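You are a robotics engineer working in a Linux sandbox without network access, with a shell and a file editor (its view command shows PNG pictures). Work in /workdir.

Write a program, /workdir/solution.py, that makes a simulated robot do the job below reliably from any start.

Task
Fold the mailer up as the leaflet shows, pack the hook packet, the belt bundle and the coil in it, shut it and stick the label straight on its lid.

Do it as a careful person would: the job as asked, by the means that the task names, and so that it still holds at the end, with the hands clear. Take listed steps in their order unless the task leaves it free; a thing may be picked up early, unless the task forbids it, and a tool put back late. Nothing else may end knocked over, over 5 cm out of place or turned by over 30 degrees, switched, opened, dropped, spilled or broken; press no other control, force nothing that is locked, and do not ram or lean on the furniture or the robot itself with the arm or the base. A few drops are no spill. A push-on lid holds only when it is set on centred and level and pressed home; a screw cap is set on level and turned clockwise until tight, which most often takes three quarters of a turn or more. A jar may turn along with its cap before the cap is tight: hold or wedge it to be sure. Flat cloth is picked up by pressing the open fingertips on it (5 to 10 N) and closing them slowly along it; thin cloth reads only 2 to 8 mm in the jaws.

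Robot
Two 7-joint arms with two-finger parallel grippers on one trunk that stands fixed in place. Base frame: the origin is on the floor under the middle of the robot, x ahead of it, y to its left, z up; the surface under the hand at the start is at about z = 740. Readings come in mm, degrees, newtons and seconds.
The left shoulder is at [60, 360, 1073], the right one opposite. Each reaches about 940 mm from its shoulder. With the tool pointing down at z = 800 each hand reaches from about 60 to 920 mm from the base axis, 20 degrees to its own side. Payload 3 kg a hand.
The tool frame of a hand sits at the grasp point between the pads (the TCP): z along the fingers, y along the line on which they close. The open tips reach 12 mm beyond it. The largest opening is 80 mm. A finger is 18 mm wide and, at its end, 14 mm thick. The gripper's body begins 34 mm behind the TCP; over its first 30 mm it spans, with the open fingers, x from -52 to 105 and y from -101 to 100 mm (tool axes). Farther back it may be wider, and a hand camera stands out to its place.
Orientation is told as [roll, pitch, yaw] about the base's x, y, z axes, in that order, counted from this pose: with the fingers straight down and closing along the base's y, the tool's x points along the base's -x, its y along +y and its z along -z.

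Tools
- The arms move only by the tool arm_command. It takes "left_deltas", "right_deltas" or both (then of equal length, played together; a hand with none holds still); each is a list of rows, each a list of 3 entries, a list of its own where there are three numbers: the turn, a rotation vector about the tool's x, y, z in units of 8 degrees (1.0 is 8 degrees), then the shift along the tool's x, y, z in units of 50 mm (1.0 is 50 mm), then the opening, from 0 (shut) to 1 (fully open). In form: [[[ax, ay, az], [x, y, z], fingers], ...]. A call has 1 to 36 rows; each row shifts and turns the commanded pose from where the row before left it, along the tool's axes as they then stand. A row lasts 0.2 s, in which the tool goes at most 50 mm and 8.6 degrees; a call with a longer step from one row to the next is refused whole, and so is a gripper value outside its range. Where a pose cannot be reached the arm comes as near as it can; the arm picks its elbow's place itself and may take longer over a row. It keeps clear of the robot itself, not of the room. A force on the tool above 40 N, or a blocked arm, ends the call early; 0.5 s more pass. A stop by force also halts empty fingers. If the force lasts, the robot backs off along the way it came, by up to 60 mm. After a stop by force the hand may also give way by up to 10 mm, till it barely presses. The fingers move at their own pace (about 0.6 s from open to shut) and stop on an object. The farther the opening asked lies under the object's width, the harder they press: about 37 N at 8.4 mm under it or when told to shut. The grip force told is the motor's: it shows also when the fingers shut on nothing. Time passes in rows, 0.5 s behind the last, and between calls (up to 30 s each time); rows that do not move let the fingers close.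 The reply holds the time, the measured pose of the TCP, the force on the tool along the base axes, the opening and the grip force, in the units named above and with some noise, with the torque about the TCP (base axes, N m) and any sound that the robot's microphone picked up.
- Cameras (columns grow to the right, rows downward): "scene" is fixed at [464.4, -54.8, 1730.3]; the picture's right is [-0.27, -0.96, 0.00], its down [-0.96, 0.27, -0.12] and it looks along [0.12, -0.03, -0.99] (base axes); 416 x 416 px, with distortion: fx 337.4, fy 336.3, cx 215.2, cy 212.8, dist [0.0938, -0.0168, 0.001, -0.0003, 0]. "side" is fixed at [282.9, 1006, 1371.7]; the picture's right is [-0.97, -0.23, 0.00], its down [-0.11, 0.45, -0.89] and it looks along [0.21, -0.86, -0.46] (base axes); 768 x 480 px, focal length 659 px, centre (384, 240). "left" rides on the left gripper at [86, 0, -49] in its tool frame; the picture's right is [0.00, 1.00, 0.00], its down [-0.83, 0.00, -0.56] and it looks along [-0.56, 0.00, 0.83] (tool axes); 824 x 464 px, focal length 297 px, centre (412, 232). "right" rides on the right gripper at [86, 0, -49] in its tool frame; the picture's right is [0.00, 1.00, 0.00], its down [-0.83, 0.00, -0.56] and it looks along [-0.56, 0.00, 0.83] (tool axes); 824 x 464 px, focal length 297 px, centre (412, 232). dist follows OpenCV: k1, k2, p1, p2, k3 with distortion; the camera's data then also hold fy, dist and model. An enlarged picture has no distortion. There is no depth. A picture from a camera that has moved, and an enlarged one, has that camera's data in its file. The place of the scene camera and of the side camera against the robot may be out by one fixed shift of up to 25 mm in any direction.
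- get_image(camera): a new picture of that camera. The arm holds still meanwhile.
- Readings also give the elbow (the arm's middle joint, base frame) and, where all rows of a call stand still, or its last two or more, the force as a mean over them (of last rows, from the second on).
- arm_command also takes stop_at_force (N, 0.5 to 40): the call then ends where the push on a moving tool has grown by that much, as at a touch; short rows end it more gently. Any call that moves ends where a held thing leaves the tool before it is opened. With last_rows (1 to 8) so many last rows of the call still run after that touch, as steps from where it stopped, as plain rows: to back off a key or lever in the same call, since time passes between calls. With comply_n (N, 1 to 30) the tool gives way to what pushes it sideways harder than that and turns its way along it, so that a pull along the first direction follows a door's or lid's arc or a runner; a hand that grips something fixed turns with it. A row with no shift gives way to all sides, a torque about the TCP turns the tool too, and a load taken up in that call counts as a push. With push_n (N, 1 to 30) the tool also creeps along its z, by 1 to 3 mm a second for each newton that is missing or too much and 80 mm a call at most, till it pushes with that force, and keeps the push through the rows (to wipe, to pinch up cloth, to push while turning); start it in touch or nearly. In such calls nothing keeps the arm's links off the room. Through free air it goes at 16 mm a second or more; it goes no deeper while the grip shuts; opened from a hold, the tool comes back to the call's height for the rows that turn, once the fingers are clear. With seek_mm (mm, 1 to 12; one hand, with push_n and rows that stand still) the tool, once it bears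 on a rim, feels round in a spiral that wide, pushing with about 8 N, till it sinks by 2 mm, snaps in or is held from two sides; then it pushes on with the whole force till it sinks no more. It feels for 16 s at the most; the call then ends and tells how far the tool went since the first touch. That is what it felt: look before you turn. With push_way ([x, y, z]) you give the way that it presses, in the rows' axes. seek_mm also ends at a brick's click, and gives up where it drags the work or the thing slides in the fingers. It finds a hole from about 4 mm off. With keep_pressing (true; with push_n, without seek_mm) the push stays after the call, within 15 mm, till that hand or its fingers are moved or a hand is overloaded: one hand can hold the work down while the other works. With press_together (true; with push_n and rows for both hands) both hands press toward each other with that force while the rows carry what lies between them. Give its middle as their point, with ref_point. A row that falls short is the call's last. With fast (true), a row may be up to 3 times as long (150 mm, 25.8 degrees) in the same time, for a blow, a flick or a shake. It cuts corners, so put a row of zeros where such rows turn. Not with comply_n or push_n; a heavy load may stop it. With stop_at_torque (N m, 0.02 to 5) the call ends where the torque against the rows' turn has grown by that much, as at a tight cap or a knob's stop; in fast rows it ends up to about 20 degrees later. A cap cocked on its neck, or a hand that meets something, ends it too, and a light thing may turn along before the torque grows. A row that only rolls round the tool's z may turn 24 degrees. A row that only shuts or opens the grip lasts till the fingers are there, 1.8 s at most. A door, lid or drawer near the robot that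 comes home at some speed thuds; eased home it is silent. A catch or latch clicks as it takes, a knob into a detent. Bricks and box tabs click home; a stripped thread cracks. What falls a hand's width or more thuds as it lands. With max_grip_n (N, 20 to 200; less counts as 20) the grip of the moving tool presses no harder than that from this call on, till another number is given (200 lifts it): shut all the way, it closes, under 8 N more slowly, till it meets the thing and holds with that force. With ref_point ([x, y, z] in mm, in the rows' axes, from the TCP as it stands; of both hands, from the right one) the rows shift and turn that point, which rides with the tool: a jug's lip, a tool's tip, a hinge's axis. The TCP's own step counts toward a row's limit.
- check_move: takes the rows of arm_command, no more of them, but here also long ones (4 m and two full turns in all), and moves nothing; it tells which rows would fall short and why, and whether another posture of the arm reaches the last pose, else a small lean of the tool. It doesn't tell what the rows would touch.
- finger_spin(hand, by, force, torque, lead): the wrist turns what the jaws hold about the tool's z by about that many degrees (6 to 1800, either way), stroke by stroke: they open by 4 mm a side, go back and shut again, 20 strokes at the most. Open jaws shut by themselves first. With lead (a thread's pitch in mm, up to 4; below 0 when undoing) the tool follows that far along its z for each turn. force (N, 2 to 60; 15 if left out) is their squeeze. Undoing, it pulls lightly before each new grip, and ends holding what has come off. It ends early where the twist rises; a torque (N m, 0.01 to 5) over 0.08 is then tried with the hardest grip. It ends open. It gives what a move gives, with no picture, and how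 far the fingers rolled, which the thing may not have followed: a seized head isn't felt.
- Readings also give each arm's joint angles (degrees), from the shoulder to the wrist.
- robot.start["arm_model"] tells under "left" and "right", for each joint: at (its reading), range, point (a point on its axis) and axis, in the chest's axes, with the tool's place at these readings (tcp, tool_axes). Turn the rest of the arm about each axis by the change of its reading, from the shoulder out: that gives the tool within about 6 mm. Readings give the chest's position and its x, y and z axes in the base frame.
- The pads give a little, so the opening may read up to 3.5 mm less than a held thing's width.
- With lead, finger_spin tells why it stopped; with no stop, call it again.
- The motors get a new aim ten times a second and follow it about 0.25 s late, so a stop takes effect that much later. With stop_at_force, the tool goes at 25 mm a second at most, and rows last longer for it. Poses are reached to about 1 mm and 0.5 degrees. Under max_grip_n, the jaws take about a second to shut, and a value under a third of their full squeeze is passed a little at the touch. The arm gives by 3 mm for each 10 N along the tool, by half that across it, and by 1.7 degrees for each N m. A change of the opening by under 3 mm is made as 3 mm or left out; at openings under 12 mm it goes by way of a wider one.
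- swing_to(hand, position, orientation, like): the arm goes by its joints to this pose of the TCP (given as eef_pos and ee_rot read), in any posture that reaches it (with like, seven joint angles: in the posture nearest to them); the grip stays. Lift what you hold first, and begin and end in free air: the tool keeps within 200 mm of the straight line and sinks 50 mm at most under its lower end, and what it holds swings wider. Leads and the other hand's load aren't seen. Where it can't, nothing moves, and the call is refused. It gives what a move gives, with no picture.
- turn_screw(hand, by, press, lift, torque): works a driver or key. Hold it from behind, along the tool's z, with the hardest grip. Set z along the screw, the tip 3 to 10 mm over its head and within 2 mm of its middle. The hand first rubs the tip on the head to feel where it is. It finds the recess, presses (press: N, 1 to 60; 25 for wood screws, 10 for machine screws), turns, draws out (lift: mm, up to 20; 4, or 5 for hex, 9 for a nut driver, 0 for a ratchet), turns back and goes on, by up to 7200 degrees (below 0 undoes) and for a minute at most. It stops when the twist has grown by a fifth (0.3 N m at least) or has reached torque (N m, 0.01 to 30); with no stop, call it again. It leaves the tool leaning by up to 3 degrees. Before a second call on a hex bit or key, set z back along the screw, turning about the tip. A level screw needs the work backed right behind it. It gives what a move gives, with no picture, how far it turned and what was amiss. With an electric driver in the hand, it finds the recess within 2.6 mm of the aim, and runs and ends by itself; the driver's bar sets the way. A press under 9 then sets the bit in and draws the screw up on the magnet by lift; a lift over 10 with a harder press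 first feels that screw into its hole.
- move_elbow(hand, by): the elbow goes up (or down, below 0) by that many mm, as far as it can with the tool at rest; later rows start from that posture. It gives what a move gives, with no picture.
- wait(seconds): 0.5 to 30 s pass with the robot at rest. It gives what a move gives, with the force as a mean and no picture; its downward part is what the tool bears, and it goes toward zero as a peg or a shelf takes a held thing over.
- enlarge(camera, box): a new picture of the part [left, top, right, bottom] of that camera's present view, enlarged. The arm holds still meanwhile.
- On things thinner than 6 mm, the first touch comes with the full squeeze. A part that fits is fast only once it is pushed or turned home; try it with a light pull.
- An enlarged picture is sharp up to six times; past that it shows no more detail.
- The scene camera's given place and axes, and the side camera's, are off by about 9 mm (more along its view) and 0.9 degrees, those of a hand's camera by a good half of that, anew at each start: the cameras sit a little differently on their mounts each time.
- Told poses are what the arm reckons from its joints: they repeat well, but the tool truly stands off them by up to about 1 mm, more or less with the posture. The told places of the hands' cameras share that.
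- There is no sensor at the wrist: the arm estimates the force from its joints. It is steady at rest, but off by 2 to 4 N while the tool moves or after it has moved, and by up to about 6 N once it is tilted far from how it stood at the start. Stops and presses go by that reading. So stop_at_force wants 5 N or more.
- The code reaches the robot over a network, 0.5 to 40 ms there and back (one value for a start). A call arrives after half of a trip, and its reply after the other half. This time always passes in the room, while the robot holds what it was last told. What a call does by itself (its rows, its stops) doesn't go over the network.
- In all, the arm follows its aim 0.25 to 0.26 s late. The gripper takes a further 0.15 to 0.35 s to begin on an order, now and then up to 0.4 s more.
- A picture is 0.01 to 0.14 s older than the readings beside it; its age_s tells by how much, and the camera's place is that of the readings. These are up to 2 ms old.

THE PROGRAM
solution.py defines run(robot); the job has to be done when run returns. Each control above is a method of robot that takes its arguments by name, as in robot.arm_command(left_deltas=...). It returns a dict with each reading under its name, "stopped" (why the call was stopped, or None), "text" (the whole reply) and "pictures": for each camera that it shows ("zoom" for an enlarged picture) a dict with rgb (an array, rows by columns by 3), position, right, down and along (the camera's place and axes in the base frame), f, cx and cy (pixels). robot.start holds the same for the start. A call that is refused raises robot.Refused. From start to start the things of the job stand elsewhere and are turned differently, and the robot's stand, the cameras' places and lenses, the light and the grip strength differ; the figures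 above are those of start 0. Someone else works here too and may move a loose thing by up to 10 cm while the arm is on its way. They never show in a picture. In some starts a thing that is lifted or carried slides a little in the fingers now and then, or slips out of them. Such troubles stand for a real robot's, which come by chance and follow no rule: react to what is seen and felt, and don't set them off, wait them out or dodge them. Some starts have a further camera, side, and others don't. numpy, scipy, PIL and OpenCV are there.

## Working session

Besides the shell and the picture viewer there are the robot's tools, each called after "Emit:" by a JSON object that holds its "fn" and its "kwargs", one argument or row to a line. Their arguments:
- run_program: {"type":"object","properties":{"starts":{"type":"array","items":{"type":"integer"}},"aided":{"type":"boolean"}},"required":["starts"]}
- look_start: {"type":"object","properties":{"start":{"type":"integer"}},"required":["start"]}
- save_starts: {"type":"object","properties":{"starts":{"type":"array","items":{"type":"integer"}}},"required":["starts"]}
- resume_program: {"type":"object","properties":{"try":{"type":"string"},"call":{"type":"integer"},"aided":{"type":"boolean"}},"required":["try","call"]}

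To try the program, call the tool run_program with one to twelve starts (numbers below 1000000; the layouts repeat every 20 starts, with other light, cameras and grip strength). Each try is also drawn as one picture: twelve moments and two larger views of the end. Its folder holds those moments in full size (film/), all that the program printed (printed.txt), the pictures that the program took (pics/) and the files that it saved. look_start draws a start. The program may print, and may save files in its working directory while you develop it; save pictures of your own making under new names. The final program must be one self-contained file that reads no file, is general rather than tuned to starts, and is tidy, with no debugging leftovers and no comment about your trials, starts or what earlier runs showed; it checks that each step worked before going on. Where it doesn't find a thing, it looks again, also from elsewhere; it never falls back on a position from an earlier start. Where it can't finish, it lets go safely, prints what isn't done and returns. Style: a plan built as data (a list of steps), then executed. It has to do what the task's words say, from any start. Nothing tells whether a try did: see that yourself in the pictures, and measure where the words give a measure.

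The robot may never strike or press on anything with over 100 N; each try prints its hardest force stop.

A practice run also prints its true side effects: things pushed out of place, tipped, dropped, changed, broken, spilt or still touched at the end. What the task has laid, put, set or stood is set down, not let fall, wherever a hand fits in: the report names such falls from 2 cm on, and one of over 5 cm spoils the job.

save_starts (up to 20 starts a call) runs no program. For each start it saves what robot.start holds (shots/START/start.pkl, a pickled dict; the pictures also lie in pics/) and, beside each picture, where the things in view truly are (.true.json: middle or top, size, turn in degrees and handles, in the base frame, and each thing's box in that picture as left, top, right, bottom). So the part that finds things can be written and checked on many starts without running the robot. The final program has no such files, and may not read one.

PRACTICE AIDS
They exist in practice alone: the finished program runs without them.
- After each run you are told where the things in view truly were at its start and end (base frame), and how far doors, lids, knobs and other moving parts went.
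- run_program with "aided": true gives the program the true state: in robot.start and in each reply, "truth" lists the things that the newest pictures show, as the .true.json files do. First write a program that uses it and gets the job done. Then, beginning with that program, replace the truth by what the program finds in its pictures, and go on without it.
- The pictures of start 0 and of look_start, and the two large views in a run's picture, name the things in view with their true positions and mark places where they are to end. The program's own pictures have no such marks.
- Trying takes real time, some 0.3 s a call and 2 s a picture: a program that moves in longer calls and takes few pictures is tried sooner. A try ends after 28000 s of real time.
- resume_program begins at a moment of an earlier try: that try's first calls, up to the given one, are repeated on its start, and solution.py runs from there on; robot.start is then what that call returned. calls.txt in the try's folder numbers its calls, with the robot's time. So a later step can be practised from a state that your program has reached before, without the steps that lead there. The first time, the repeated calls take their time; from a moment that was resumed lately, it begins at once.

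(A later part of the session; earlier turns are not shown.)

Emit:
{"fn": "run_program", "kwargs": {
  "starts": [111,116,100,113,112,129,117],
  "aided": true
}}

```text
start 111: the program ran to its end; ended at 225 s after 89 calls; force stops 0; side effects: none; picture: runs/094_start111/film.png
truly, at the start (base frame, mm): mailer middle [454.0, 48.0, 741.0], turned -94.0 degrees; hook packet middle [637.0, 293.0, 748.0], turned -105.0 degrees; mailer inside top [458.0, 48.0, 743.0], turned -94.0 degrees; belt bundle middle [368.0, 273.0, 748.0], turned -110.0 degrees; coil middle [513.0, 370.0, 748.0], turned -172.0 degrees; label middle [586.0, -205.0, 815.0], turned -79.0 degrees; label feeder middle [623.0, -198.0, 777.0], turned -79.0 degrees; mailer right back ear middle [533.0, -81.0, 741.0], turned to 0.0 degrees (shut 90.0, open 0.0); mailer right lid wing middle [621.0, -81.0, 741.0], turned to 0.0 degrees (shut 90.0, open 0.0); mailer right outer wall middle [445.0, -90.0, 741.0], turned to -0.0 degrees (shut 90.0, open 0.0); mailer right wall top middle [442.0, -127.0, 741.0], turned to 0.0 degrees (shut 90.0, open 0.0); mailer back wall middle [543.0, 42.0, 741.0], turned to -0.0 degrees (shut 90.0, open 0.0); mailer lid middle [629.0, 36.0, 741.0], turned to -0.0 degrees (shut 90.0, open 0.0); mailer right inner wall middle [440.0, -164.0, 741.0], turned to 0.0 degrees (shut 90.0, open 0.0); mailer left inner wall middle [469.0, 261.0, 741.0], turned to 0.0 degrees (shut 90.0, open 0.0); mailer tuck flap middle [713.0, 30.0, 741.0], turned to -0.0 degrees (shut 90.0, open 0.0)
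truly, at the end (base frame, mm): mailer middle [505.0, 169.0, 742.0], turned -90.0 degrees; hook packet middle [641.0, 510.0, 748.0], turned -105.0 degrees; mailer inside top [509.0, 169.0, 743.0], turned -90.0 degrees; belt bundle middle [370.0, 509.0, 748.0], turned -110.0 degrees; coil middle [510.0, 509.0, 748.0], turned -171.0 degrees; label middle [586.0, -205.0, 815.0], turned -79.0 degrees; mailer right front ear middle [443.0, 45.0, 774.0], turned to 0.0 degrees (shut 90.0, open 0.0); mailer right inner wall middle [505.0, -44.0, 742.0], turned to 0.2 degrees (shut 90.0, open 0.0); mailer right wall top middle [505.0, -7.0, 742.0], turned to 0.2 degrees (shut 90.0, open 0.0); mailer left inner wall middle [504.0, 382.0, 742.0], turned to 0.0 degrees (shut 90.0, open 0.0); mailer left front ear middle [442.0, 293.0, 774.0], turned to 0.0 degrees (shut 90.0, open 0.0); mailer right outer wall middle [505.0, 31.0, 742.0], turned to -0.0 degrees (shut 90.0, open 0.0); mailer left wall top middle [504.0, 345.0, 742.0], turned to 0.1 degrees (shut 90.0, open 0.0); mailer right back ear middle [592.0, 45.0, 742.0], turned to 1.2 degrees (shut 90.0, open 0.0); mailer left outer wall middle [505.0, 307.0, 742.0], turned to 0.0 degrees (shut 90.0, open 0.0); label feeder middle [623.0, -198.0, 777.0], turned -79.0 degrees
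truly, parts that move: mailer right back ear turns from 90 (shut) to 0 (open) degrees: 0 at the start, 0 to 1.3 on the way, 1.2 at the end; mailer right lid wing turns from 90 (shut) to 0 (open) degrees: 0 at the start, 0 to 0 on the way, 0 at the end; mailer right outer wall turns from 90 (shut) to 0 (open) degrees: -0 at the start, -0.1 to 1.2 on the way, -0 at the end; mailer right wall top turns from 90 (shut) to 0 (open) degrees: 0 at the start, 0 to 0.3 on the way, 0.2 at the end; mailer back wall turns from 90 (shut) to 0 (open) degrees: -0 at the start, -0 to 6.8 on the way, 0 at the end; mailer lid turns from 90 (shut) to 0 (open) degrees: -0 at the start, -0 to 4.4 on the way, -0 at the end; mailer right inner wall turns from 90 (shut) to 0 (open) degrees: 0 at the start, 0 to 0.3 on the way, 0.2 at the end; mailer left inner wall turns from 90 (shut) to 0 (open) degrees: 0 at the start, 0 to 0 on the way, 0 at the end
Trouble at 'fold the front wall up': test
ok to step 3

start 116: the program ran to its end; ended at 231 s after 90 calls; force stops 0; side effects: none; picture: runs/094_start116/film.png
truly, at the start (base frame, mm): mailer middle [545.0, -76.0, 741.0], turned -48.0 degrees; hook packet middle [800.0, 319.0, 748.0], turned -174.0 degrees; mailer inside top [548.0, -74.0, 743.0], turned -48.0 degrees; belt bundle middle [548.0, 352.0, 748.0], turned 126.0 degrees; coil middle [490.0, 163.0, 748.0], turned -12.0 degrees; label middle [498.0, -383.0, 815.0], turned -110.0 degrees; mailer left inner wall middle [402.0, 83.0, 741.0], turned to -0.0 degrees (shut 90.0, open 0.0); mailer left lid wing middle [597.0, 128.0, 741.0], turned to 0.0 degrees (shut 90.0, open 0.0); mailer left back ear middle [527.0, 74.0, 741.0], turned to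 0.0 degrees (shut 90.0, open 0.0); mailer left wall top middle [427.0, 55.0, 741.0], turned to -0.0 degrees (shut 90.0, open 0.0); mailer right outer wall middle [637.0, -179.0, 741.0], turned to -0.0 degrees (shut 90.0, open 0.0); mailer right front ear middle [562.0, -227.0, 741.0], turned to -0.0 degrees (shut 90.0, open 0.0); mailer front wall middle [479.0, -135.0, 741.0], turned to 0.0 degrees (shut 90.0, open 0.0); mailer right wall top middle [662.0, -207.0, 741.0], turned to 0.0 degrees (shut 90.0, open 0.0); mailer left outer wall middle [453.0, 27.0, 741.0], turned to -0.0 degrees (shut 90.0, open 0.0); mailer right back ear middle [692.0, -110.0, 741.0], turned to 0.0 degrees (shut 90.0, open 0.0)
truly, at the end (base frame, mm): mailer middle [506.0, 107.0, 742.0], turned -90.0 degrees; hook packet middle [687.0, 450.0, 748.0], turned -174.0 degrees; mailer inside top [510.0, 107.0, 743.0], turned -90.0 degrees; belt bundle middle [549.0, 452.0, 748.0], turned 126.0 degrees; coil middle [438.0, 451.0, 748.0], turned -12.0 degrees; label middle [498.0, -383.0, 815.0], turned -110.0 degrees; mailer right front ear middle [444.0, -16.0, 773.0], turned to 0.0 degrees (shut 90.0, open 0.0); mailer right inner wall middle [506.0, -106.0, 742.0], turned to 0.3 degrees (shut 90.0, open 0.0); mailer right wall top middle [506.0, -68.0, 742.0], turned to 0.3 degrees (shut 90.0, open 0.0); mailer left inner wall middle [507.0, 320.0, 742.0], turned to 0.0 degrees (shut 90.0, open 0.0); mailer right outer wall middle [506.0, -31.0, 742.0], turned to 0.0 degrees (shut 90.0, open 0.0); mailer left wall top middle [507.0, 283.0, 742.0], turned to 0.1 degrees (shut 90.0, open 0.0); mailer left front ear middle [444.0, 231.0, 773.0], turned to 0.3 degrees (shut 90.0, open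 0.0); mailer right back ear middle [593.0, -17.0, 742.0], turned to 1.2 degrees (shut 90.0, open 0.0); mailer left outer wall middle [507.0, 245.0, 742.0], turned to 0.0 degrees (shut 90.0, open 0.0); mailer left back ear middle [594.0, 231.0, 742.0], turned to 0.1 degrees (shut 90.0, open 0.0)
truly, parts that move: mailer left inner wall turns from 90 (shut) to 0 (open) degrees: -0 at the start, -0 to -0 on the way, 0 at the end; mailer left lid wing turns from 90 (shut) to 0 (open) degrees: 0 at the start, -0.1 to 0.9 on the way, 0 at the end; mailer left back ear turns from 90 (shut) to 0 (open) degrees: 0 at the start, 0 to 0.1 on the way, 0.1 at the end; mailer left wall top turns from 90 (shut) to 0 (open) degrees: -0 at the start, -0 to 0.1 on the way, 0.1 at the end; mailer right outer wall turns from 90 (shut) to 0 (open) degrees: -0 at the start, -0.5 to 1.4 on the way, 0 at the end; mailer right front ear turns from 90 (shut) to 0 (open) degrees: -0 at the start, -0 to -0 on the way, 0 at the end; mailer front wall turns from 90 (shut) to 0 (open) degrees: 0 at the start, 0 to 127.7 on the way, 75.1 at the end; mailer right wall top turns from 90 (shut) to 0 (open) degrees: 0 at the start, 0 to 0.3 on the way, 0.3 at the end
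Trouble at 'fold the front wall up': test
ok to step 3

start 100: the program ran to its end; ended at 224 s after 89 calls; force stops 0; side effects: none; picture: runs/094_start100/film.png
truly, at the start (base frame, mm): mailer middle [458.0, -29.0, 741.0], turned -102.0 degrees; hook packet middle [670.0, 162.0, 748.0], turned -180.0 degrees; mailer inside top [462.0, -30.0, 743.0], turned -102.0 degrees; belt bundle middle [433.0, 276.0, 748.0], turned 98.0 degrees; coil middle [629.0, 254.0, 748.0], turned -105.0 degrees; label middle [618.0, -351.0, 815.0], turned -90.0 degrees; label feeder middle [656.0, -352.0, 777.0], turned -90.0 degrees; mailer right lid wing middle [605.0, -180.0, 741.0], turned to 0.0 degrees (shut 90.0, open 0.0); mailer right back ear middle [518.0, -168.0, 741.0], turned to 0.0 degrees (shut 90.0, open 0.0); mailer tuck flap middle [711.0, -82.0, 741.0], turned to -0.0 degrees (shut 90.0, open 0.0); mailer lid middle [630.0, -65.0, 741.0], turned to -0.0 degrees (shut 90.0, open 0.0); mailer right inner wall middle [414.0, -238.0, 741.0], turned to 0.0 degrees (shut 90.0, open 0.0); mailer right wall top middle [422.0, -202.0, 741.0], turned to 0.0 degrees (shut 90.0, open 0.0); mailer left inner wall middle [501.0, 179.0, 741.0], turned to 0.0 degrees (shut 90.0, open 0.0); mailer right outer wall middle [430.0, -164.0, 741.0], turned to -0.0 degrees (shut 90.0, open 0.0); mailer back wall middle [545.0, -47.0, 741.0], turned to -0.0 degrees (shut 90.0, open 0.0)
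truly, at the end (base frame, mm): mailer middle [481.0, -2.0, 742.0], turned -90.0 degrees; hook packet middle [690.0, 439.0, 748.0], turned -180.0 degrees; mailer inside top [485.0, -2.0, 743.0], turned -90.0 degrees; belt bundle middle [470.0, 349.0, 748.0], turned 99.0 degrees; coil middle [630.0, 348.0, 748.0], turned -105.0 degrees; label middle [618.0, -351.0, 815.0], turned -90.0 degrees; mailer right front ear middle [419.0, -126.0, 774.0], turned to 0.0 degrees (shut 90.0, open 0.0); mailer right inner wall middle [481.0, -215.0, 742.0], turned to 0.3 degrees (shut 90.0, open 0.0); mailer right wall top middle [481.0, -178.0, 742.0], turned to 0.3 degrees (shut 90.0, open 0.0); mailer left inner wall middle [482.0, 211.0, 742.0], turned to 0.0 degrees (shut 90.0, open 0.0); mailer right outer wall middle [481.0, -140.0, 742.0], turned to 0.0 degrees (shut 90.0, open 0.0); mailer right back ear middle [568.0, -126.0, 742.0], turned to 1.2 degrees (shut 90.0, open 0.0); mailer left wall top middle [482.0, 174.0, 742.0], turned to 0.0 degrees (shut 90.0, open 0.0); mailer left front ear middle [419.0, 122.0, 774.0], turned to 0.1 degrees (shut 90.0, open 0.0); mailer left outer wall middle [481.0, 136.0, 742.0], turned to 0.1 degrees (shut 90.0, open 0.0); mailer left back ear middle [569.0, 122.0, 742.0], turned to 0.0 degrees (shut 90.0, open 0.0)
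truly, parts that move: mailer right lid wing turns from 90 (shut) to 0 (open) degrees: 0 at the start, 0 to 0 on the way, 0 at the end; mailer right back ear turns from 90 (shut) to 0 (open) degrees: 0 at the start, 0 to 1.5 on the way, 1.2 at the end; mailer tuck flap turns from 90 (shut) to 0 (open) degrees: -0 at the start, -0 to 2 on the way, 1.1 at the end; mailer lid turns from 90 (shut) to 0 (open) degrees: -0 at the start, -0 to 5.2 on the way, 0.2 at the end; mailer right inner wall turns from 90 (shut) to 0 (open) degrees: 0 at the start, 0 to 0.3 on the way, 0.3 at the end; mailer right wall top turns from 90 (shut) to 0 (open) degrees: 0 at the start, 0 to 0.3 on the way, 0.3 at the end; mailer left inner wall turns from 90 (shut) to 0 (open) degrees: 0 at the start, 0 to 0 on the way, 0 at the end; mailer right outer wall turns from 90 (shut) to 0 (open) degrees: -0 at the start, -0.1 to 1.6 on the way, 0 at the end
Trouble at 'fold the front wall up': test
ok to step 3

start 113: the program ran to its end; ended at 266 s after 107 calls; force stops 0; side effects: none; picture: runs/094_start113/film.png
truly, at the start (base frame, mm): mailer middle [554.0, 146.0, 741.0], turned -156.0 degrees; hook packet middle [369.0, 350.0, 748.0], turned -36.0 degrees; mailer inside top [556.0, 143.0, 743.0], turned -156.0 degrees; belt bundle middle [297.0, 188.0, 748.0], turned 166.0 degrees; coil middle [526.0, 366.0, 748.0], turned -145.0 degrees; label middle [576.0, -378.0, 815.0], turned -102.0 degrees; mailer left front ear middle [633.0, 276.0, 741.0], turned to -0.0 degrees (shut 90.0, open 0.0); mailer front wall middle [519.0, 227.0, 741.0], turned to 0.0 degrees (shut 90.0, open 0.0); mailer lid middle [625.0, -14.0, 741.0], turned to -0.0 degrees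 (shut 90.0, open 0.0); mailer tuck flap middle [658.0, -91.0, 741.0], turned to -0.0 degrees (shut 90.0, open 0.0); mailer back wall middle [590.0, 65.0, 741.0], turned to -0.0 degrees (shut 90.0, open 0.0); mailer left lid wing middle [732.0, 33.0, 741.0], turned to 0.0 degrees (shut 90.0, open 0.0); mailer right lid wing middle [517.0, -61.0, 741.0], turned to 0.0 degrees (shut 90.0, open 0.0); leaflet middle [887.0, -31.0, 873.0], turned -94.0 degrees; mailer right front ear middle [406.0, 176.0, 741.0], turned to -0.0 degrees (shut 90.0, open 0.0); mailer left back ear middle [703.0, 116.0, 741.0], turned to 0.0 degrees (shut 90.0, open 0.0)
truly, at the end (base frame, mm): mailer middle [469.0, -14.0, 742.0], turned -90.0 degrees; hook packet middle [381.0, 409.0, 748.0], turned -36.0 degrees; mailer inside top [473.0, -14.0, 743.0], turned -90.0 degrees; belt bundle middle [480.0, 450.0, 748.0], turned 163.0 degrees; coil middle [580.0, 420.0, 748.0], turned -145.0 degrees; label middle [576.0, -378.0, 815.0], turned -102.0 degrees; mailer right front ear middle [406.0, -138.0, 774.0], turned to 0.4 degrees (shut 90.0, open 0.0); mailer right inner wall middle [468.0, -227.0, 742.0], turned to 0.0 degrees (shut 90.0, open 0.0); mailer left inner wall middle [469.0, 199.0, 742.0], turned to 0.0 degrees (shut 90.0, open 0.0); mailer right wall top middle [468.0, -190.0, 742.0], turned to 0.1 degrees (shut 90.0, open 0.0); mailer right outer wall middle [468.0, -152.0, 742.0], turned to 0.1 degrees (shut 90.0, open 0.0); mailer left wall top middle [469.0, 162.0, 742.0], turned to 0.1 degrees (shut 90.0, open 0.0); mailer left front ear middle [407.0, 110.0, 774.0], turned to 0.1 degrees (shut 90.0, open 0.0); mailer right back ear middle [555.0, -138.0, 742.0], turned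 to 1.2 degrees (shut 90.0, open 0.0); mailer left outer wall middle [469.0, 124.0, 742.0], turned to 0.1 degrees (shut 90.0, open 0.0); mailer left back ear middle [556.0, 110.0, 742.0], turned to 0.1 degrees (shut 90.0, open 0.0)
truly, parts that move: mailer left front ear turns from 90 (shut) to 0 (open) degrees: -0 at the start, -0 to 0.4 on the way, 0.1 at the end; mailer front wall turns from 90 (shut) to 0 (open) degrees: 0 at the start, 0 to 128.6 on the way, 75.6 at the end; mailer lid turns from 90 (shut) to 0 (open) degrees: -0 at the start, -0 to 4.6 on the way, -0 at the end; mailer tuck flap turns from 90 (shut) to 0 (open) degrees: -0 at the start, -0 to 2.4 on the way, 1.1 at the end; mailer back wall turns from 90 (shut) to 0 (open) degrees: -0 at the start, -0.1 to 6.6 on the way, -0 at the end; mailer left lid wing turns from 90 (shut) to 0 (open) degrees: 0 at the start, -0.4 to 0.5 on the way, -0.4 at the end; mailer right lid wing turns from 90 (shut) to 0 (open) degrees: 0 at the start, 0 to 0 on the way, 0 at the end; mailer right front ear turns from 90 (shut) to 0 (open) degrees: -0 at the start, -0 to 0.5 on the way, 0.4 at the end
Trouble at 'fold the front wall up': test
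ok to step 3

start 112: the program ran to its end; ended at 240 s after 93 calls; force stops 0; side effects: none; picture: runs/094_start112/film.png
truly, at the start (base frame, mm): mailer middle [588.0, 100.0, 741.0], turned -68.0 degrees; hook packet middle [556.0, 401.0, 748.0], turned -132.0 degrees; mailer inside top [591.0, 101.0, 743.0], turned -68.0 degrees; belt bundle middle [451.0, 482.0, 748.0], turned -175.0 degrees; coil middle [659.0, 426.0, 748.0], turned 76.0 degrees; label middle [487.0, -352.0, 815.0], turned -81.0 degrees; mailer left inner wall middle [509.0, 298.0, 741.0], turned to 0.0 degrees (shut 90.0, open 0.0); mailer front wall middle [506.0, 67.0, 741.0], turned to 0.0 degrees (shut 90.0, open 0.0); mailer right front ear middle [552.0, -48.0, 741.0], turned to -0.0 degrees (shut 90.0, open 0.0); mailer left wall top middle [523.0, 263.0, 741.0], turned to 0.0 degrees (shut 90.0, open 0.0); mailer right outer wall middle [639.0, -29.0, 741.0], turned to -0.0 degrees (shut 90.0, open 0.0); mailer left outer wall middle [537.0, 228.0, 741.0], turned to -0.0 degrees (shut 90.0, open 0.0); mailer left front ear middle [461.0, 183.0, 741.0], turned to -0.0 degrees (shut 90.0, open 0.0); mailer right wall top middle [653.0, -64.0, 741.0], turned to 0.0 degrees (shut 90.0, open 0.0); mailer right inner wall middle [666.0, -98.0, 741.0], turned to 0.0 degrees (shut 90.0, open 0.0); mailer left back ear middle [623.0, 247.0, 741.0], turned to 0.0 degrees (shut 90.0, open 0.0)
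truly, at the end (base frame, mm): mailer middle [531.0, 145.0, 742.0], turned -90.0 degrees; hook packet middle [520.0, 570.0, 748.0], turned -132.0 degrees; mailer inside top [535.0, 145.0, 743.0], turned -90.0 degrees; belt bundle middle [451.0, 482.0, 748.0], turned -175.0 degrees; coil middle [600.0, 499.0, 748.0], turned 75.0 degrees; label middle [487.0, -352.0, 815.0], turned -81.0 degrees; mailer right front ear middle [468.0, 21.0, 773.0], turned to -0.0 degrees (shut 90.0, open 0.0); mailer right inner wall middle [530.0, -68.0, 742.0], turned to 0.2 degrees (shut 90.0, open 0.0); mailer left inner wall middle [532.0, 358.0, 742.0], turned to -0.2 degrees (shut 90.0, open 0.0); mailer right wall top middle [531.0, -31.0, 742.0], turned to 0.3 degrees (shut 90.0, open 0.0); mailer right outer wall middle [531.0, 7.0, 742.0], turned to 0.0 degrees (shut 90.0, open 0.0); mailer left wall top middle [532.0, 321.0, 742.0], turned to -0.1 degrees (shut 90.0, open 0.0); mailer left front ear middle [469.0, 269.0, 773.0], turned to -0.1 degrees (shut 90.0, open 0.0); mailer right back ear middle [618.0, 21.0, 742.0], turned to 1.2 degrees (shut 90.0, open 0.0); mailer left outer wall middle [532.0, 283.0, 742.0], turned to 0.2 degrees (shut 90.0, open 0.0); mailer left back ear middle [619.0, 268.0, 742.0], turned to 0.9 degrees (shut 90.0, open 0.0)
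truly, parts that move: mailer left inner wall turns from 90 (shut) to 0 (open) degrees: 0 at the start, -0.2 to 0 on the way, -0.2 at the end; mailer front wall turns from 90 (shut) to 0 (open) degrees: 0 at the start, 0 to 127.8 on the way, 75.1 at the end; mailer right front ear turns from 90 (shut) to 0 (open) degrees: -0 at the start, -0 to 0.2 on the way, -0 at the end; mailer left wall top turns from 90 (shut) to 0 (open) degrees: 0 at the start, -0.3 to 0 on the way, -0.1 at the end; mailer right outer wall turns from 90 (shut) to 0 (open) degrees: -0 at the start, -0.3 to 1.5 on the way, 0 at the end; mailer left outer wall turns from 90 (shut) to 0 (open) degrees: -0 at the start, -0.3 to 0.3 on the way, 0.2 at the end; mailer left front ear turns from 90 (shut) to 0 (open) degrees: -0 at the start, -0.1 to -0 on the way, -0.1 at the end; mailer right wall top turns from 90 (shut) to 0 (open) degrees: 0 at the start, -0.4 to 0.3 on the way, 0.3 at the end
Trouble at 'move the loose things aside': the coil is not in the fingers
Trouble at 'fold the front wall up': test
ok to step 3

start 129: the program ran to its end; ended at 223 s after 87 calls; force stops 0; side effects: none; picture: runs/094_start129/film.png
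truly, at the start (base frame, mm): mailer middle [485.0, 62.0, 741.0], turned -72.0 degrees; hook packet middle [374.0, 372.0, 748.0], turned -75.0 degrees; mailer inside top [489.0, 63.0, 743.0], turned -72.0 degrees; belt bundle middle [371.0, 476.0, 748.0], turned 135.0 degrees; coil middle [577.0, 380.0, 748.0], turned -95.0 degrees; label middle [460.0, -316.0, 815.0], turned -93.0 degrees; mailer right front ear middle [441.0, -83.0, 741.0], turned to -0.0 degrees (shut 90.0, open 0.0); mailer front wall middle [401.0, 34.0, 741.0], turned to 0.0 degrees (shut 90.0, open 0.0); mailer right outer wall middle [528.0, -69.0, 741.0], turned to -0.0 degrees (shut 90.0, open 0.0); mailer right wall top middle [540.0, -105.0, 741.0], turned to 0.0 degrees (shut 90.0, open 0.0); mailer left inner wall middle [417.0, 264.0, 741.0], turned to 0.0 degrees (shut 90.0, open 0.0); mailer right inner wall middle [552.0, -140.0, 741.0], turned to 0.0 degrees (shut 90.0, open 0.0); mailer left wall top middle [429.0, 229.0, 741.0], turned to 0.0 degrees (shut 90.0, open 0.0); mailer left back ear middle [528.0, 207.0, 741.0], turned to 0.0 degrees (shut 90.0, open 0.0); mailer left lid wing middle [614.0, 229.0, 741.0], turned to 0.0 degrees (shut 90.0, open 0.0); mailer right back ear middle [607.0, -28.0, 741.0], turned to 0.0 degrees (shut 90.0, open 0.0)
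truly, at the end (base frame, mm): mailer middle [506.0, 168.0, 742.0], turned -90.0 degrees; hook packet middle [320.0, 550.0, 748.0], turned -75.0 degrees; mailer inside top [510.0, 167.0, 743.0], turned -90.0 degrees; belt bundle middle [430.0, 521.0, 748.0], turned 135.0 degrees; coil middle [580.0, 510.0, 748.0], turned -96.0 degrees; label middle [460.0, -316.0, 815.0], turned -93.0 degrees; mailer right front ear middle [443.0, 44.0, 773.0], turned to 0.1 degrees (shut 90.0, open 0.0); mailer right inner wall middle [505.0, -46.0, 742.0], turned to 0.2 degrees (shut 90.0, open 0.0); mailer right wall top middle [505.0, -8.0, 742.0], turned to 0.2 degrees (shut 90.0, open 0.0); mailer left inner wall middle [506.0, 381.0, 742.0], turned to 0.0 degrees (shut 90.0, open 0.0); mailer right outer wall middle [505.0, 30.0, 742.0], turned to 0.1 degrees (shut 90.0, open 0.0); mailer left wall top middle [506.0, 343.0, 742.0], turned to 0.0 degrees (shut 90.0, open 0.0); mailer left front ear middle [443.0, 292.0, 773.0], turned to 0.0 degrees (shut 90.0, open 0.0); mailer right back ear middle [593.0, 43.0, 742.0], turned to 1.2 degrees (shut 90.0, open 0.0); mailer left outer wall middle [506.0, 306.0, 742.0], turned to 0.0 degrees (shut 90.0, open 0.0); mailer left back ear middle [593.0, 291.0, 742.0], turned to 0.0 degrees (shut 90.0, open 0.0)
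truly, parts that move: mailer right front ear turns from 90 (shut) to 0 (open) degrees: -0 at the start, -0 to 0.1 on the way, 0.1 at the end; mailer front wall turns from 90 (shut) to 0 (open) degrees: 0 at the start, 0 to 127.8 on the way, 75.1 at the end; mailer right outer wall turns from 90 (shut) to 0 (open) degrees: -0 at the start, -0.3 to 1.3 on the way, 0.1 at the end; mailer right wall top turns from 90 (shut) to 0 (open) degrees: 0 at the start, 0 to 0.3 on the way, 0.2 at the end; mailer left inner wall turns from 90 (shut) to 0 (open) degrees: 0 at the start, 0 to 0 on the way, 0 at the end; mailer right inner wall turns from 90 (shut) to 0 (open) degrees: 0 at the start, 0 to 0.2 on the way, 0.2 at the end; mailer left wall top turns from 90 (shut) to 0 (open) degrees: 0 at the start, 0 to 0.1 on the way, 0 at the end; mailer left back ear turns from 90 (shut) to 0 (open) degrees: 0 at the start, 0 to 0 on the way, 0 at the end
Trouble at 'fold the front wall up': test
ok to step 3

start 117: the program ran to its end; ended at 217 s after 81 calls; force stops 0; side effects: none; picture: runs/094_start117/film.png
truly, at the start (base frame, mm): mailer middle [413.0, 147.0, 741.0], turned -130.0 degrees; hook packet middle [489.0, 439.0, 748.0], turned 76.0 degrees; mailer inside top [416.0, 144.0, 743.0], turned -130.0 degrees; belt bundle middle [378.0, 376.0, 748.0], turned -79.0 degrees; coil middle [666.0, 202.0, 748.0], turned -170.0 degrees; label middle [619.0, -325.0, 815.0], turned -67.0 degrees; mailer lid middle [547.0, 34.0, 741.0], turned to -0.0 degrees (shut 90.0, open 0.0); mailer right lid wing middle [471.0, -56.0, 741.0], turned to 0.0 degrees (shut 90.0, open 0.0); mailer tuck flap middle [611.0, -20.0, 741.0], turned to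 -0.0 degrees (shut 90.0, open 0.0); mailer back wall middle [481.0, 90.0, 741.0], turned to -0.0 degrees (shut 90.0, open 0.0); mailer right back ear middle [400.0, -4.0, 741.0], turned to 0.0 degrees (shut 90.0, open 0.0); mailer left lid wing middle [623.0, 124.0, 741.0], turned to 0.0 degrees (shut 90.0, open 0.0); mailer left back ear middle [560.0, 185.0, 741.0], turned to 0.0 degrees (shut 90.0, open 0.0); mailer left front ear middle [427.0, 298.0, 741.0], turned to -0.0 degrees (shut 90.0, open 0.0); mailer right outer wall middle [324.0, 41.0, 741.0], turned to -0.0 degrees (shut 90.0, open 0.0); mailer left inner wall middle [551.0, 310.0, 741.0], turned to 0.0 degrees (shut 90.0, open 0.0)
truly, at the end (base frame, mm): mailer middle [481.0, 49.0, 742.0], turned -90.0 degrees; hook packet middle [489.0, 439.0, 748.0], turned 76.0 degrees; mailer inside top [485.0, 49.0, 743.0], turned -90.0 degrees; belt bundle middle [368.0, 452.0, 748.0], turned -79.0 degrees; coil middle [669.0, 391.0, 748.0], turned -170.0 degrees; label middle [619.0, -325.0, 815.0], turned -67.0 degrees; mailer right front ear middle [418.0, -75.0, 774.0], turned to 0.1 degrees (shut 90.0, open 0.0); mailer right inner wall middle [481.0, -164.0, 742.0], turned to 0.3 degrees (shut 90.0, open 0.0); mailer left inner wall middle [481.0, 262.0, 742.0], turned to -0.0 degrees (shut 90.0, open 0.0); mailer right wall top middle [481.0, -127.0, 742.0], turned to 0.3 degrees (shut 90.0, open 0.0); mailer left wall top middle [481.0, 225.0, 742.0], turned to 0.1 degrees (shut 90.0, open 0.0); mailer right outer wall middle [481.0, -89.0, 742.0], turned to 0.0 degrees (shut 90.0, open 0.0); mailer left front ear middle [418.0, 173.0, 774.0], turned to 0.0 degrees (shut 90.0, open 0.0); mailer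 right back ear middle [568.0, -75.0, 742.0], turned to 1.2 degrees (shut 90.0, open 0.0); mailer left outer wall middle [481.0, 187.0, 742.0], turned to 0.0 degrees (shut 90.0, open 0.0); mailer left back ear middle [568.0, 173.0, 742.0], turned to 0.2 degrees (shut 90.0, open 0.0)
truly, parts that move: mailer lid turns from 90 (shut) to 0 (open) degrees: -0 at the start, -0 to 4.8 on the way, 0 at the end; mailer right lid wing turns from 90 (shut) to 0 (open) degrees: 0 at the start, 0 to 0 on the way, 0 at the end; mailer tuck flap turns from 90 (shut) to 0 (open) degrees: -0 at the start, -0 to 2.3 on the way, 1.3 at the end; mailer back wall turns from 90 (shut) to 0 (open) degrees: -0 at the start, -0.1 to 7.3 on the way, 0 at the end; mailer right back ear turns from 90 (shut) to 0 (open) degrees: 0 at the start, 0 to 1.5 on the way, 1.2 at the end; mailer left lid wing turns from 90 (shut) to 0 (open) degrees: 0 at the start, -0.1 to 0.9 on the way, 0.1 at the end; mailer left back ear turns from 90 (shut) to 0 (open) degrees: 0 at the start, 0 to 0.2 on the way, 0.2 at the end; mailer left front ear turns from 90 (shut) to 0 (open) degrees: -0 at the start, -0 to -0 on the way, 0 at the end
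Trouble at 'fold the front wall up': test
ok to step 3
```

```bash
cd /workdir
cat src/*.py > solution.py; python3 -m py_compile solution.py && echo ok; awk 'length>120' solution.py | head -3; grep -nE "open\(|pickle|truth|workdir|import " solution.py; ls runs | sed -E 's/.*start//' | sort -n | uniq | tr '\n' ' '
```

```text
ok
2:import re
3:from contextlib import suppress
4:from dataclasses import dataclass, field, replace
5:from functools import partial
6:from itertools import groupby, product
7:from typing import Callable
9:import cv2
10:import numpy as np
11:from scipy.optimize import least_squares
12:from scipy.spatial.transform import Rotation
0 1 2 5 7 8 9 11 13 14 15 17 19 21 22 23 24 25 26 29 30 31 32 34 35 36 37 38 39 40 42 44 47 48 50 53 56 57 60 61 62 64 66 67 71 72 74 76 78 79 81 83 85 86 87 88 89 90 93 95 97 98 100 102 104 105 107 111 112 113 114 116 117 119 129 
```

Emit:
{"fn": "run_program", "kwargs": {
  "starts": [140,141,142,143,144,145,146,147,148,149,150,151]
}}

```text
start 140: the program ran to its end; ended at 937 s after 369 calls; force stops 0; side effects: none; picture: runs/095_start140/film.png
truly, at the start (base frame, mm): mailer middle [458.0, -29.0, 741.0], turned -102.0 degrees; hook packet middle [670.0, 162.0, 748.0], turned -180.0 degrees; mailer inside top [462.0, -30.0, 743.0], turned -102.0 degrees; belt bundle middle [433.0, 276.0, 748.0], turned 98.0 degrees; coil middle [629.0, 255.0, 748.0], turned -105.0 degrees; label middle [618.0, -351.0, 815.0], turned -90.0 degrees; mailer right back ear middle [518.0, -168.0, 741.0], turned to 0.0 degrees (shut 90.0, open 0.0); mailer right lid wing middle [605.0, -180.0, 741.0], turned to 0.0 degrees (shut 90.0, open 0.0); mailer back wall middle [545.0, -47.0, 741.0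], turned to -0.0 degrees (shut 90.0, open 0.0); mailer lid middle [630.0, -65.0, 741.0], turned to -0.0 degrees (shut 90.0, open 0.0); mailer right outer wall middle [430.0, -164.0, 741.0], turned to -0.0 degrees (shut 90.0, open 0.0); mailer right wall top middle [422.0, -201.0, 741.0], turned to 0.0 degrees (shut 90.0, open 0.0); mailer left inner wall middle [501.0, 179.0, 741.0], turned to 0.0 degrees (shut 90.0, open 0.0); mailer tuck flap middle [711.0, -82.0, 741.0], turned to -0.0 degrees (shut 90.0, open 0.0); mailer right inner wall middle [414.0, -238.0, 741.0], turned to 0.0 degrees (shut 90.0, open 0.0); mailer left wall top middle [494.0, 143.0, 741.0], turned to 0.0 degrees (shut 90.0, open 0.0)
truly, at the end (base frame, mm): mailer middle [455.0, -13.0, 741.0], turned -92.0 degrees; hook packet middle [457.0, -14.0, 751.0], turned 179.0 degrees; mailer inside top [459.0, -13.0, 743.0], turned -92.0 degrees; belt bundle middle [458.0, -67.0, 751.0], turned 145.0 degrees; coil middle [458.0, 40.0, 751.0], turned -60.0 degrees; label middle [457.0, -33.0, 810.0], turned -92.0 degrees; mailer lid middle [456.0, -13.0, 808.0], turned to 91.4 degrees (shut 90.0, open 0.0); mailer right wall top middle [452.0, -113.0, 811.0], turned to 83.9 degrees (shut 90.0, open 0.0); mailer left wall top middle [458.0, 87.0, 811.0], turned to 85.1 degrees (shut 90.0, open 0.0); mailer right lid wing middle [454.0, -103.0, 783.0], turned to 93.6 degrees (shut 90.0, open 0.0); mailer back wall middle [509.0, -14.0, 776.0], turned to 91.0 degrees (shut 90.0, open 0.0); mailer tuck flap middle [404.0, -11.0, 775.0], turned to 88.2 degrees (shut 90.0, open 0.0); mailer front wall middle [401.0, -11.0, 776.0], turned to 89.3 degrees (shut 90.0, open 0.0); mailer right inner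 wall middle [452.0, -109.0, 777.0], turned to 95.5 degrees (shut 90.0, open 0.0); mailer right outer wall middle [452.0, -116.0, 776.0], turned to 89.6 degrees (shut 90.0, open 0.0); mailer right back ear middle [482.0, -114.0, 774.0], turned to 89.5 degrees (shut 90.0, open 0.0)
truly, parts that move: mailer right back ear turns from 90 (shut) to 0 (open) degrees: 0 at the start, -62 to 149.2 on the way, 89.5 at the end; mailer right lid wing turns from 90 (shut) to 0 (open) degrees: 0 at the start, 0 to 159.3 on the way, 93.6 at the end; mailer back wall turns from 90 (shut) to 0 (open) degrees: -0 at the start, -0.7 to 92.6 on the way, 91 at the end; mailer lid turns from 90 (shut) to 0 (open) degrees: -0 at the start, -40.4 to 91.5 on the way, 91.4 at the end; mailer right outer wall turns from 90 (shut) to 0 (open) degrees: -0 at the start, -3.9 to 90.4 on the way, 89.6 at the end; mailer right wall top turns from 90 (shut) to 0 (open) degrees: 0 at the start, -0.6 to 99.1 on the way, 83.9 at the end; mailer left inner wall turns from 90 (shut) to 0 (open) degrees: 0 at the start, 0 to 108.7 on the way, 94.3 at the end; mailer tuck flap turns from 90 (shut) to 0 (open) degrees: -0 at the start, -0.4 to 130.6 on the way, 88.2 at the end
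The mailer is folded, packed, shut and labelled.

start 141: the program ran to its end; ended at 965 s after 376 calls; force stops 0; side effects: none; picture: runs/095_start141/film.png
truly, at the start (base frame, mm): mailer middle [466.0, -123.0, 741.0], turned -63.0 degrees; hook packet middle [448.0, 198.0, 748.0], turned -96.0 degrees; mailer inside top [469.0, -121.0, 743.0], turned -63.0 degrees; belt bundle middle [645.0, 270.0, 748.0], turned -29.0 degrees; coil middle [549.0, 214.0, 748.0], turned 22.0 degrees; label middle [628.0, -425.0, 815.0], turned -108.0 degrees; mailer right outer wall middle [529.0, -245.0, 741.0], turned to -0.0 degrees (shut 90.0, open 0.0); mailer front wall middle [387.0, -163.0, 741.0], turned to 0.0 degrees (shut 90.0, open 0.0); mailer right front ear middle [445.0, -273.0, 741.0], turned to -0.0 degrees (shut 90.0, open 0.0); mailer right back ear middle [600.0, -193.0, 741.0], turned to 0.0 degrees (shut 90.0, open 0.0); mailer back wall middle [545.0, -82.0, 741.0], turned to -0.0 degrees (shut 90.0, open 0.0); mailer right wall top middle [546.0, -279.0, 741.0], turned to 0.0 degrees (shut 90.0, open 0.0); mailer right inner wall middle [564.0, -312.0, 741.0], turned to 0.0 degrees (shut 90.0, open 0.0); mailer right lid wing middle [675.0, -147.0, 741.0], turned to 0.0 degrees (shut 90.0, open 0.0); mailer lid middle [622.0, -42.0, 741.0], turned to -0.0 degrees (shut 90.0, open 0.0); mailer left outer wall middle [403.0, 0.0, 741.0], turned to -0.0 degrees (shut 90.0, open 0.0)
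truly, at the end (base frame, mm): mailer middle [465.0, -16.0, 741.0], turned -94.0 degrees; hook packet middle [463.0, -20.0, 751.0], turned -4.0 degrees; mailer inside top [469.0, -16.0, 743.0], turned -94.0 degrees; belt bundle middle [458.0, -72.0, 751.0], turned 12.0 degrees; coil middle [466.0, 37.0, 751.0], turned 63.0 degrees; label middle [464.0, -35.0, 810.0], turned -94.0 degrees; mailer lid middle [465.0, -16.0, 808.0], turned to 91.5 degrees (shut 90.0, open 0.0); mailer right wall top middle [458.0, -115.0, 811.0], turned to 82.8 degrees (shut 90.0, open 0.0); mailer left wall top middle [472.0, 84.0, 811.0], turned to 84.5 degrees (shut 90.0, open 0.0); mailer right lid wing middle [461.0, -106.0, 783.0], turned to 94.0 degrees (shut 90.0, open 0.0); mailer back wall middle [518.0, -19.0, 776.0], turned to 91.0 degrees (shut 90.0, open 0.0); mailer front wall middle [411.0, -12.0, 776.0], turned to 89.3 degrees (shut 90.0, open 0.0); mailer tuck flap middle [414.0, -12.0, 775.0], turned to 88.1 degrees (shut 90.0, open 0.0); mailer right inner wall middle [458.0, -112.0, 777.0], turned to 96.6 degrees (shut 90.0, open 0.0); mailer right outer wall middle [458.0, -119.0, 776.0], turned to 89.6 degrees (shut 90.0, open 0.0); mailer right front ear middle [428.0, -113.0, 775.0], turned to 89.5 degrees (shut 90.0, open 0.0)
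truly, parts that move: mailer right outer wall turns from 90 (shut) to 0 (open) degrees: -0 at the start, -6.6 to 90.4 on the way, 89.6 at the end; mailer front wall turns from 90 (shut) to 0 (open) degrees: 0 at the start, 0 to 126.8 on the way, 89.3 at the end; mailer right front ear turns from 90 (shut) to 0 (open) degrees: -0 at the start, -0 to 162.8 on the way, 89.5 at the end; mailer right back ear turns from 90 (shut) to 0 (open) degrees: 0 at the start, -54.7 to 148.6 on the way, 89.5 at the end; mailer back wall turns from 90 (shut) to 0 (open) degrees: -0 at the start, -0.4 to 91.1 on the way, 91 at the end; mailer right wall top turns from 90 (shut) to 0 (open) degrees: 0 at the start, -0.7 to 98.2 on the way, 82.8 at the end; mailer right inner wall turns from 90 (shut) to 0 (open) degrees: 0 at the start, 0 to 102.7 on the way, 96.6 at the end; mailer right lid wing turns from 90 (shut) to 0 (open) degrees: 0 at the start, 0 to 159.9 on the way, 94 at the end
The mailer is folded, packed, shut and labelled.

start 142: the program ran to its end; ended at 1004 s after 387 calls; force stops 0; side effects: none; picture: runs/095_start142/film.png
truly, at the start (base frame, mm): mailer middle [483.0, 18.0, 741.0], turned -113.0 degrees; hook packet middle [561.0, 451.0, 748.0], turned 102.0 degrees; mailer inside top [487.0, 16.0, 743.0], turned -113.0 degrees; belt bundle middle [370.0, 338.0, 748.0], turned -117.0 degrees; coil middle [482.0, 321.0, 748.0], turned 93.0 degrees; label middle [527.0, -330.0, 815.0], turned -123.0 degrees; mailer left inner wall middle [567.0, 214.0, 741.0], turned to 0.0 degrees (shut 90.0, open 0.0); mailer left wall top middle [552.0, 180.0, 741.0], turned to 0.0 degrees (shut 90.0, open 0.0); mailer right back ear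 middle [514.0, -130.0, 741.0], turned to 0.0 degrees (shut 90.0, open 0.0); mailer right outer wall middle [429.0, -109.0, 741.0], turned to -0.0 degrees (shut 90.0, open 0.0); mailer right lid wing middle [598.0, -159.0, 741.0], turned to 0.0 degrees (shut 90.0, open 0.0); mailer right wall top middle [414.0, -144.0, 741.0], turned to 0.0 degrees (shut 90.0, open 0.0); mailer back wall middle [565.0, -17.0, 741.0], turned to -0.0 degrees (shut 90.0, open 0.0); mailer left outer wall middle [537.0, 145.0, 741.0], turned to -0.0 degrees (shut 90.0, open 0.0); mailer right inner wall middle [399.0, -178.0, 741.0], turned to 0.0 degrees (shut 90.0, open 0.0); mailer left front ear middle [452.0, 166.0, 741.0], turned to -0.0 degrees (shut 90.0, open 0.0)
truly, at the end (base frame, mm): mailer middle [446.0, -12.0, 741.0], turned -92.0 degrees; hook packet middle [449.0, -14.0, 751.0], turned 178.0 degrees; mailer inside top [450.0, -12.0, 743.0], turned -92.0 degrees; belt bundle middle [448.0, -67.0, 751.0], turned -71.0 degrees; coil middle [450.0, 41.0, 751.0], turned 137.0 degrees; label middle [447.0, -34.0, 810.0], turned -92.0 degrees; mailer lid middle [446.0, -12.0, 808.0], turned to 91.4 degrees (shut 90.0, open 0.0); mailer right wall top middle [443.0, -112.0, 811.0], turned to 82.8 degrees (shut 90.0, open 0.0); mailer left wall top middle [449.0, 88.0, 811.0], turned to 86.1 degrees (shut 90.0, open 0.0); mailer right lid wing middle [445.0, -102.0, 783.0], turned to 94.2 degrees (shut 90.0, open 0.0); mailer back wall middle [499.0, -14.0, 776.0], turned to 91.0 degrees (shut 90.0, open 0.0); mailer tuck flap middle [395.0, -10.0, 775.0], turned to 88.2 degrees (shut 90.0, open 0.0); mailer front wall middle [392.0, -10.0, 776.0], turned to 89.3 degrees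 (shut 90.0, open 0.0); mailer right inner wall middle [443.0, -108.0, 777.0], turned to 96.6 degrees (shut 90.0, open 0.0); mailer right outer wall middle [443.0, -115.0, 776.0], turned to 89.6 degrees (shut 90.0, open 0.0); mailer right front ear middle [413.0, -111.0, 775.0], turned to 89.5 degrees (shut 90.0, open 0.0)
truly, parts that move: mailer left inner wall turns from 90 (shut) to 0 (open) degrees: 0 at the start, 0 to 110.2 on the way, 93.3 at the end; mailer left wall top turns from 90 (shut) to 0 (open) degrees: 0 at the start, 0 to 99.1 on the way, 86.1 at the end; mailer right back ear turns from 90 (shut) to 0 (open) degrees: 0 at the start, -65 to 148.4 on the way, 89.5 at the end; mailer right outer wall turns from 90 (shut) to 0 (open) degrees: -0 at the start, -4.1 to 90.4 on the way, 89.6 at the end; mailer right lid wing turns from 90 (shut) to 0 (open) degrees: 0 at the start, -1.3 to 164 on the way, 94.2 at the end; mailer right wall top turns from 90 (shut) to 0 (open) degrees: 0 at the start, -0.7 to 99.2 on the way, 82.8 at the end; mailer back wall turns from 90 (shut) to 0 (open) degrees: -0 at the start, -0.6 to 91.3 on the way, 91 at the end; mailer left outer wall turns from 90 (shut) to 0 (open) degrees: -0 at the start, -0.5 to 90.3 on the way, 89.6 at the end
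The mailer is folded, packed, shut and labelled.

start 143: the program ran to its end; ended at 1090 s after 423 calls; force stops 0; side effects: none; picture: runs/095_start143/film.png
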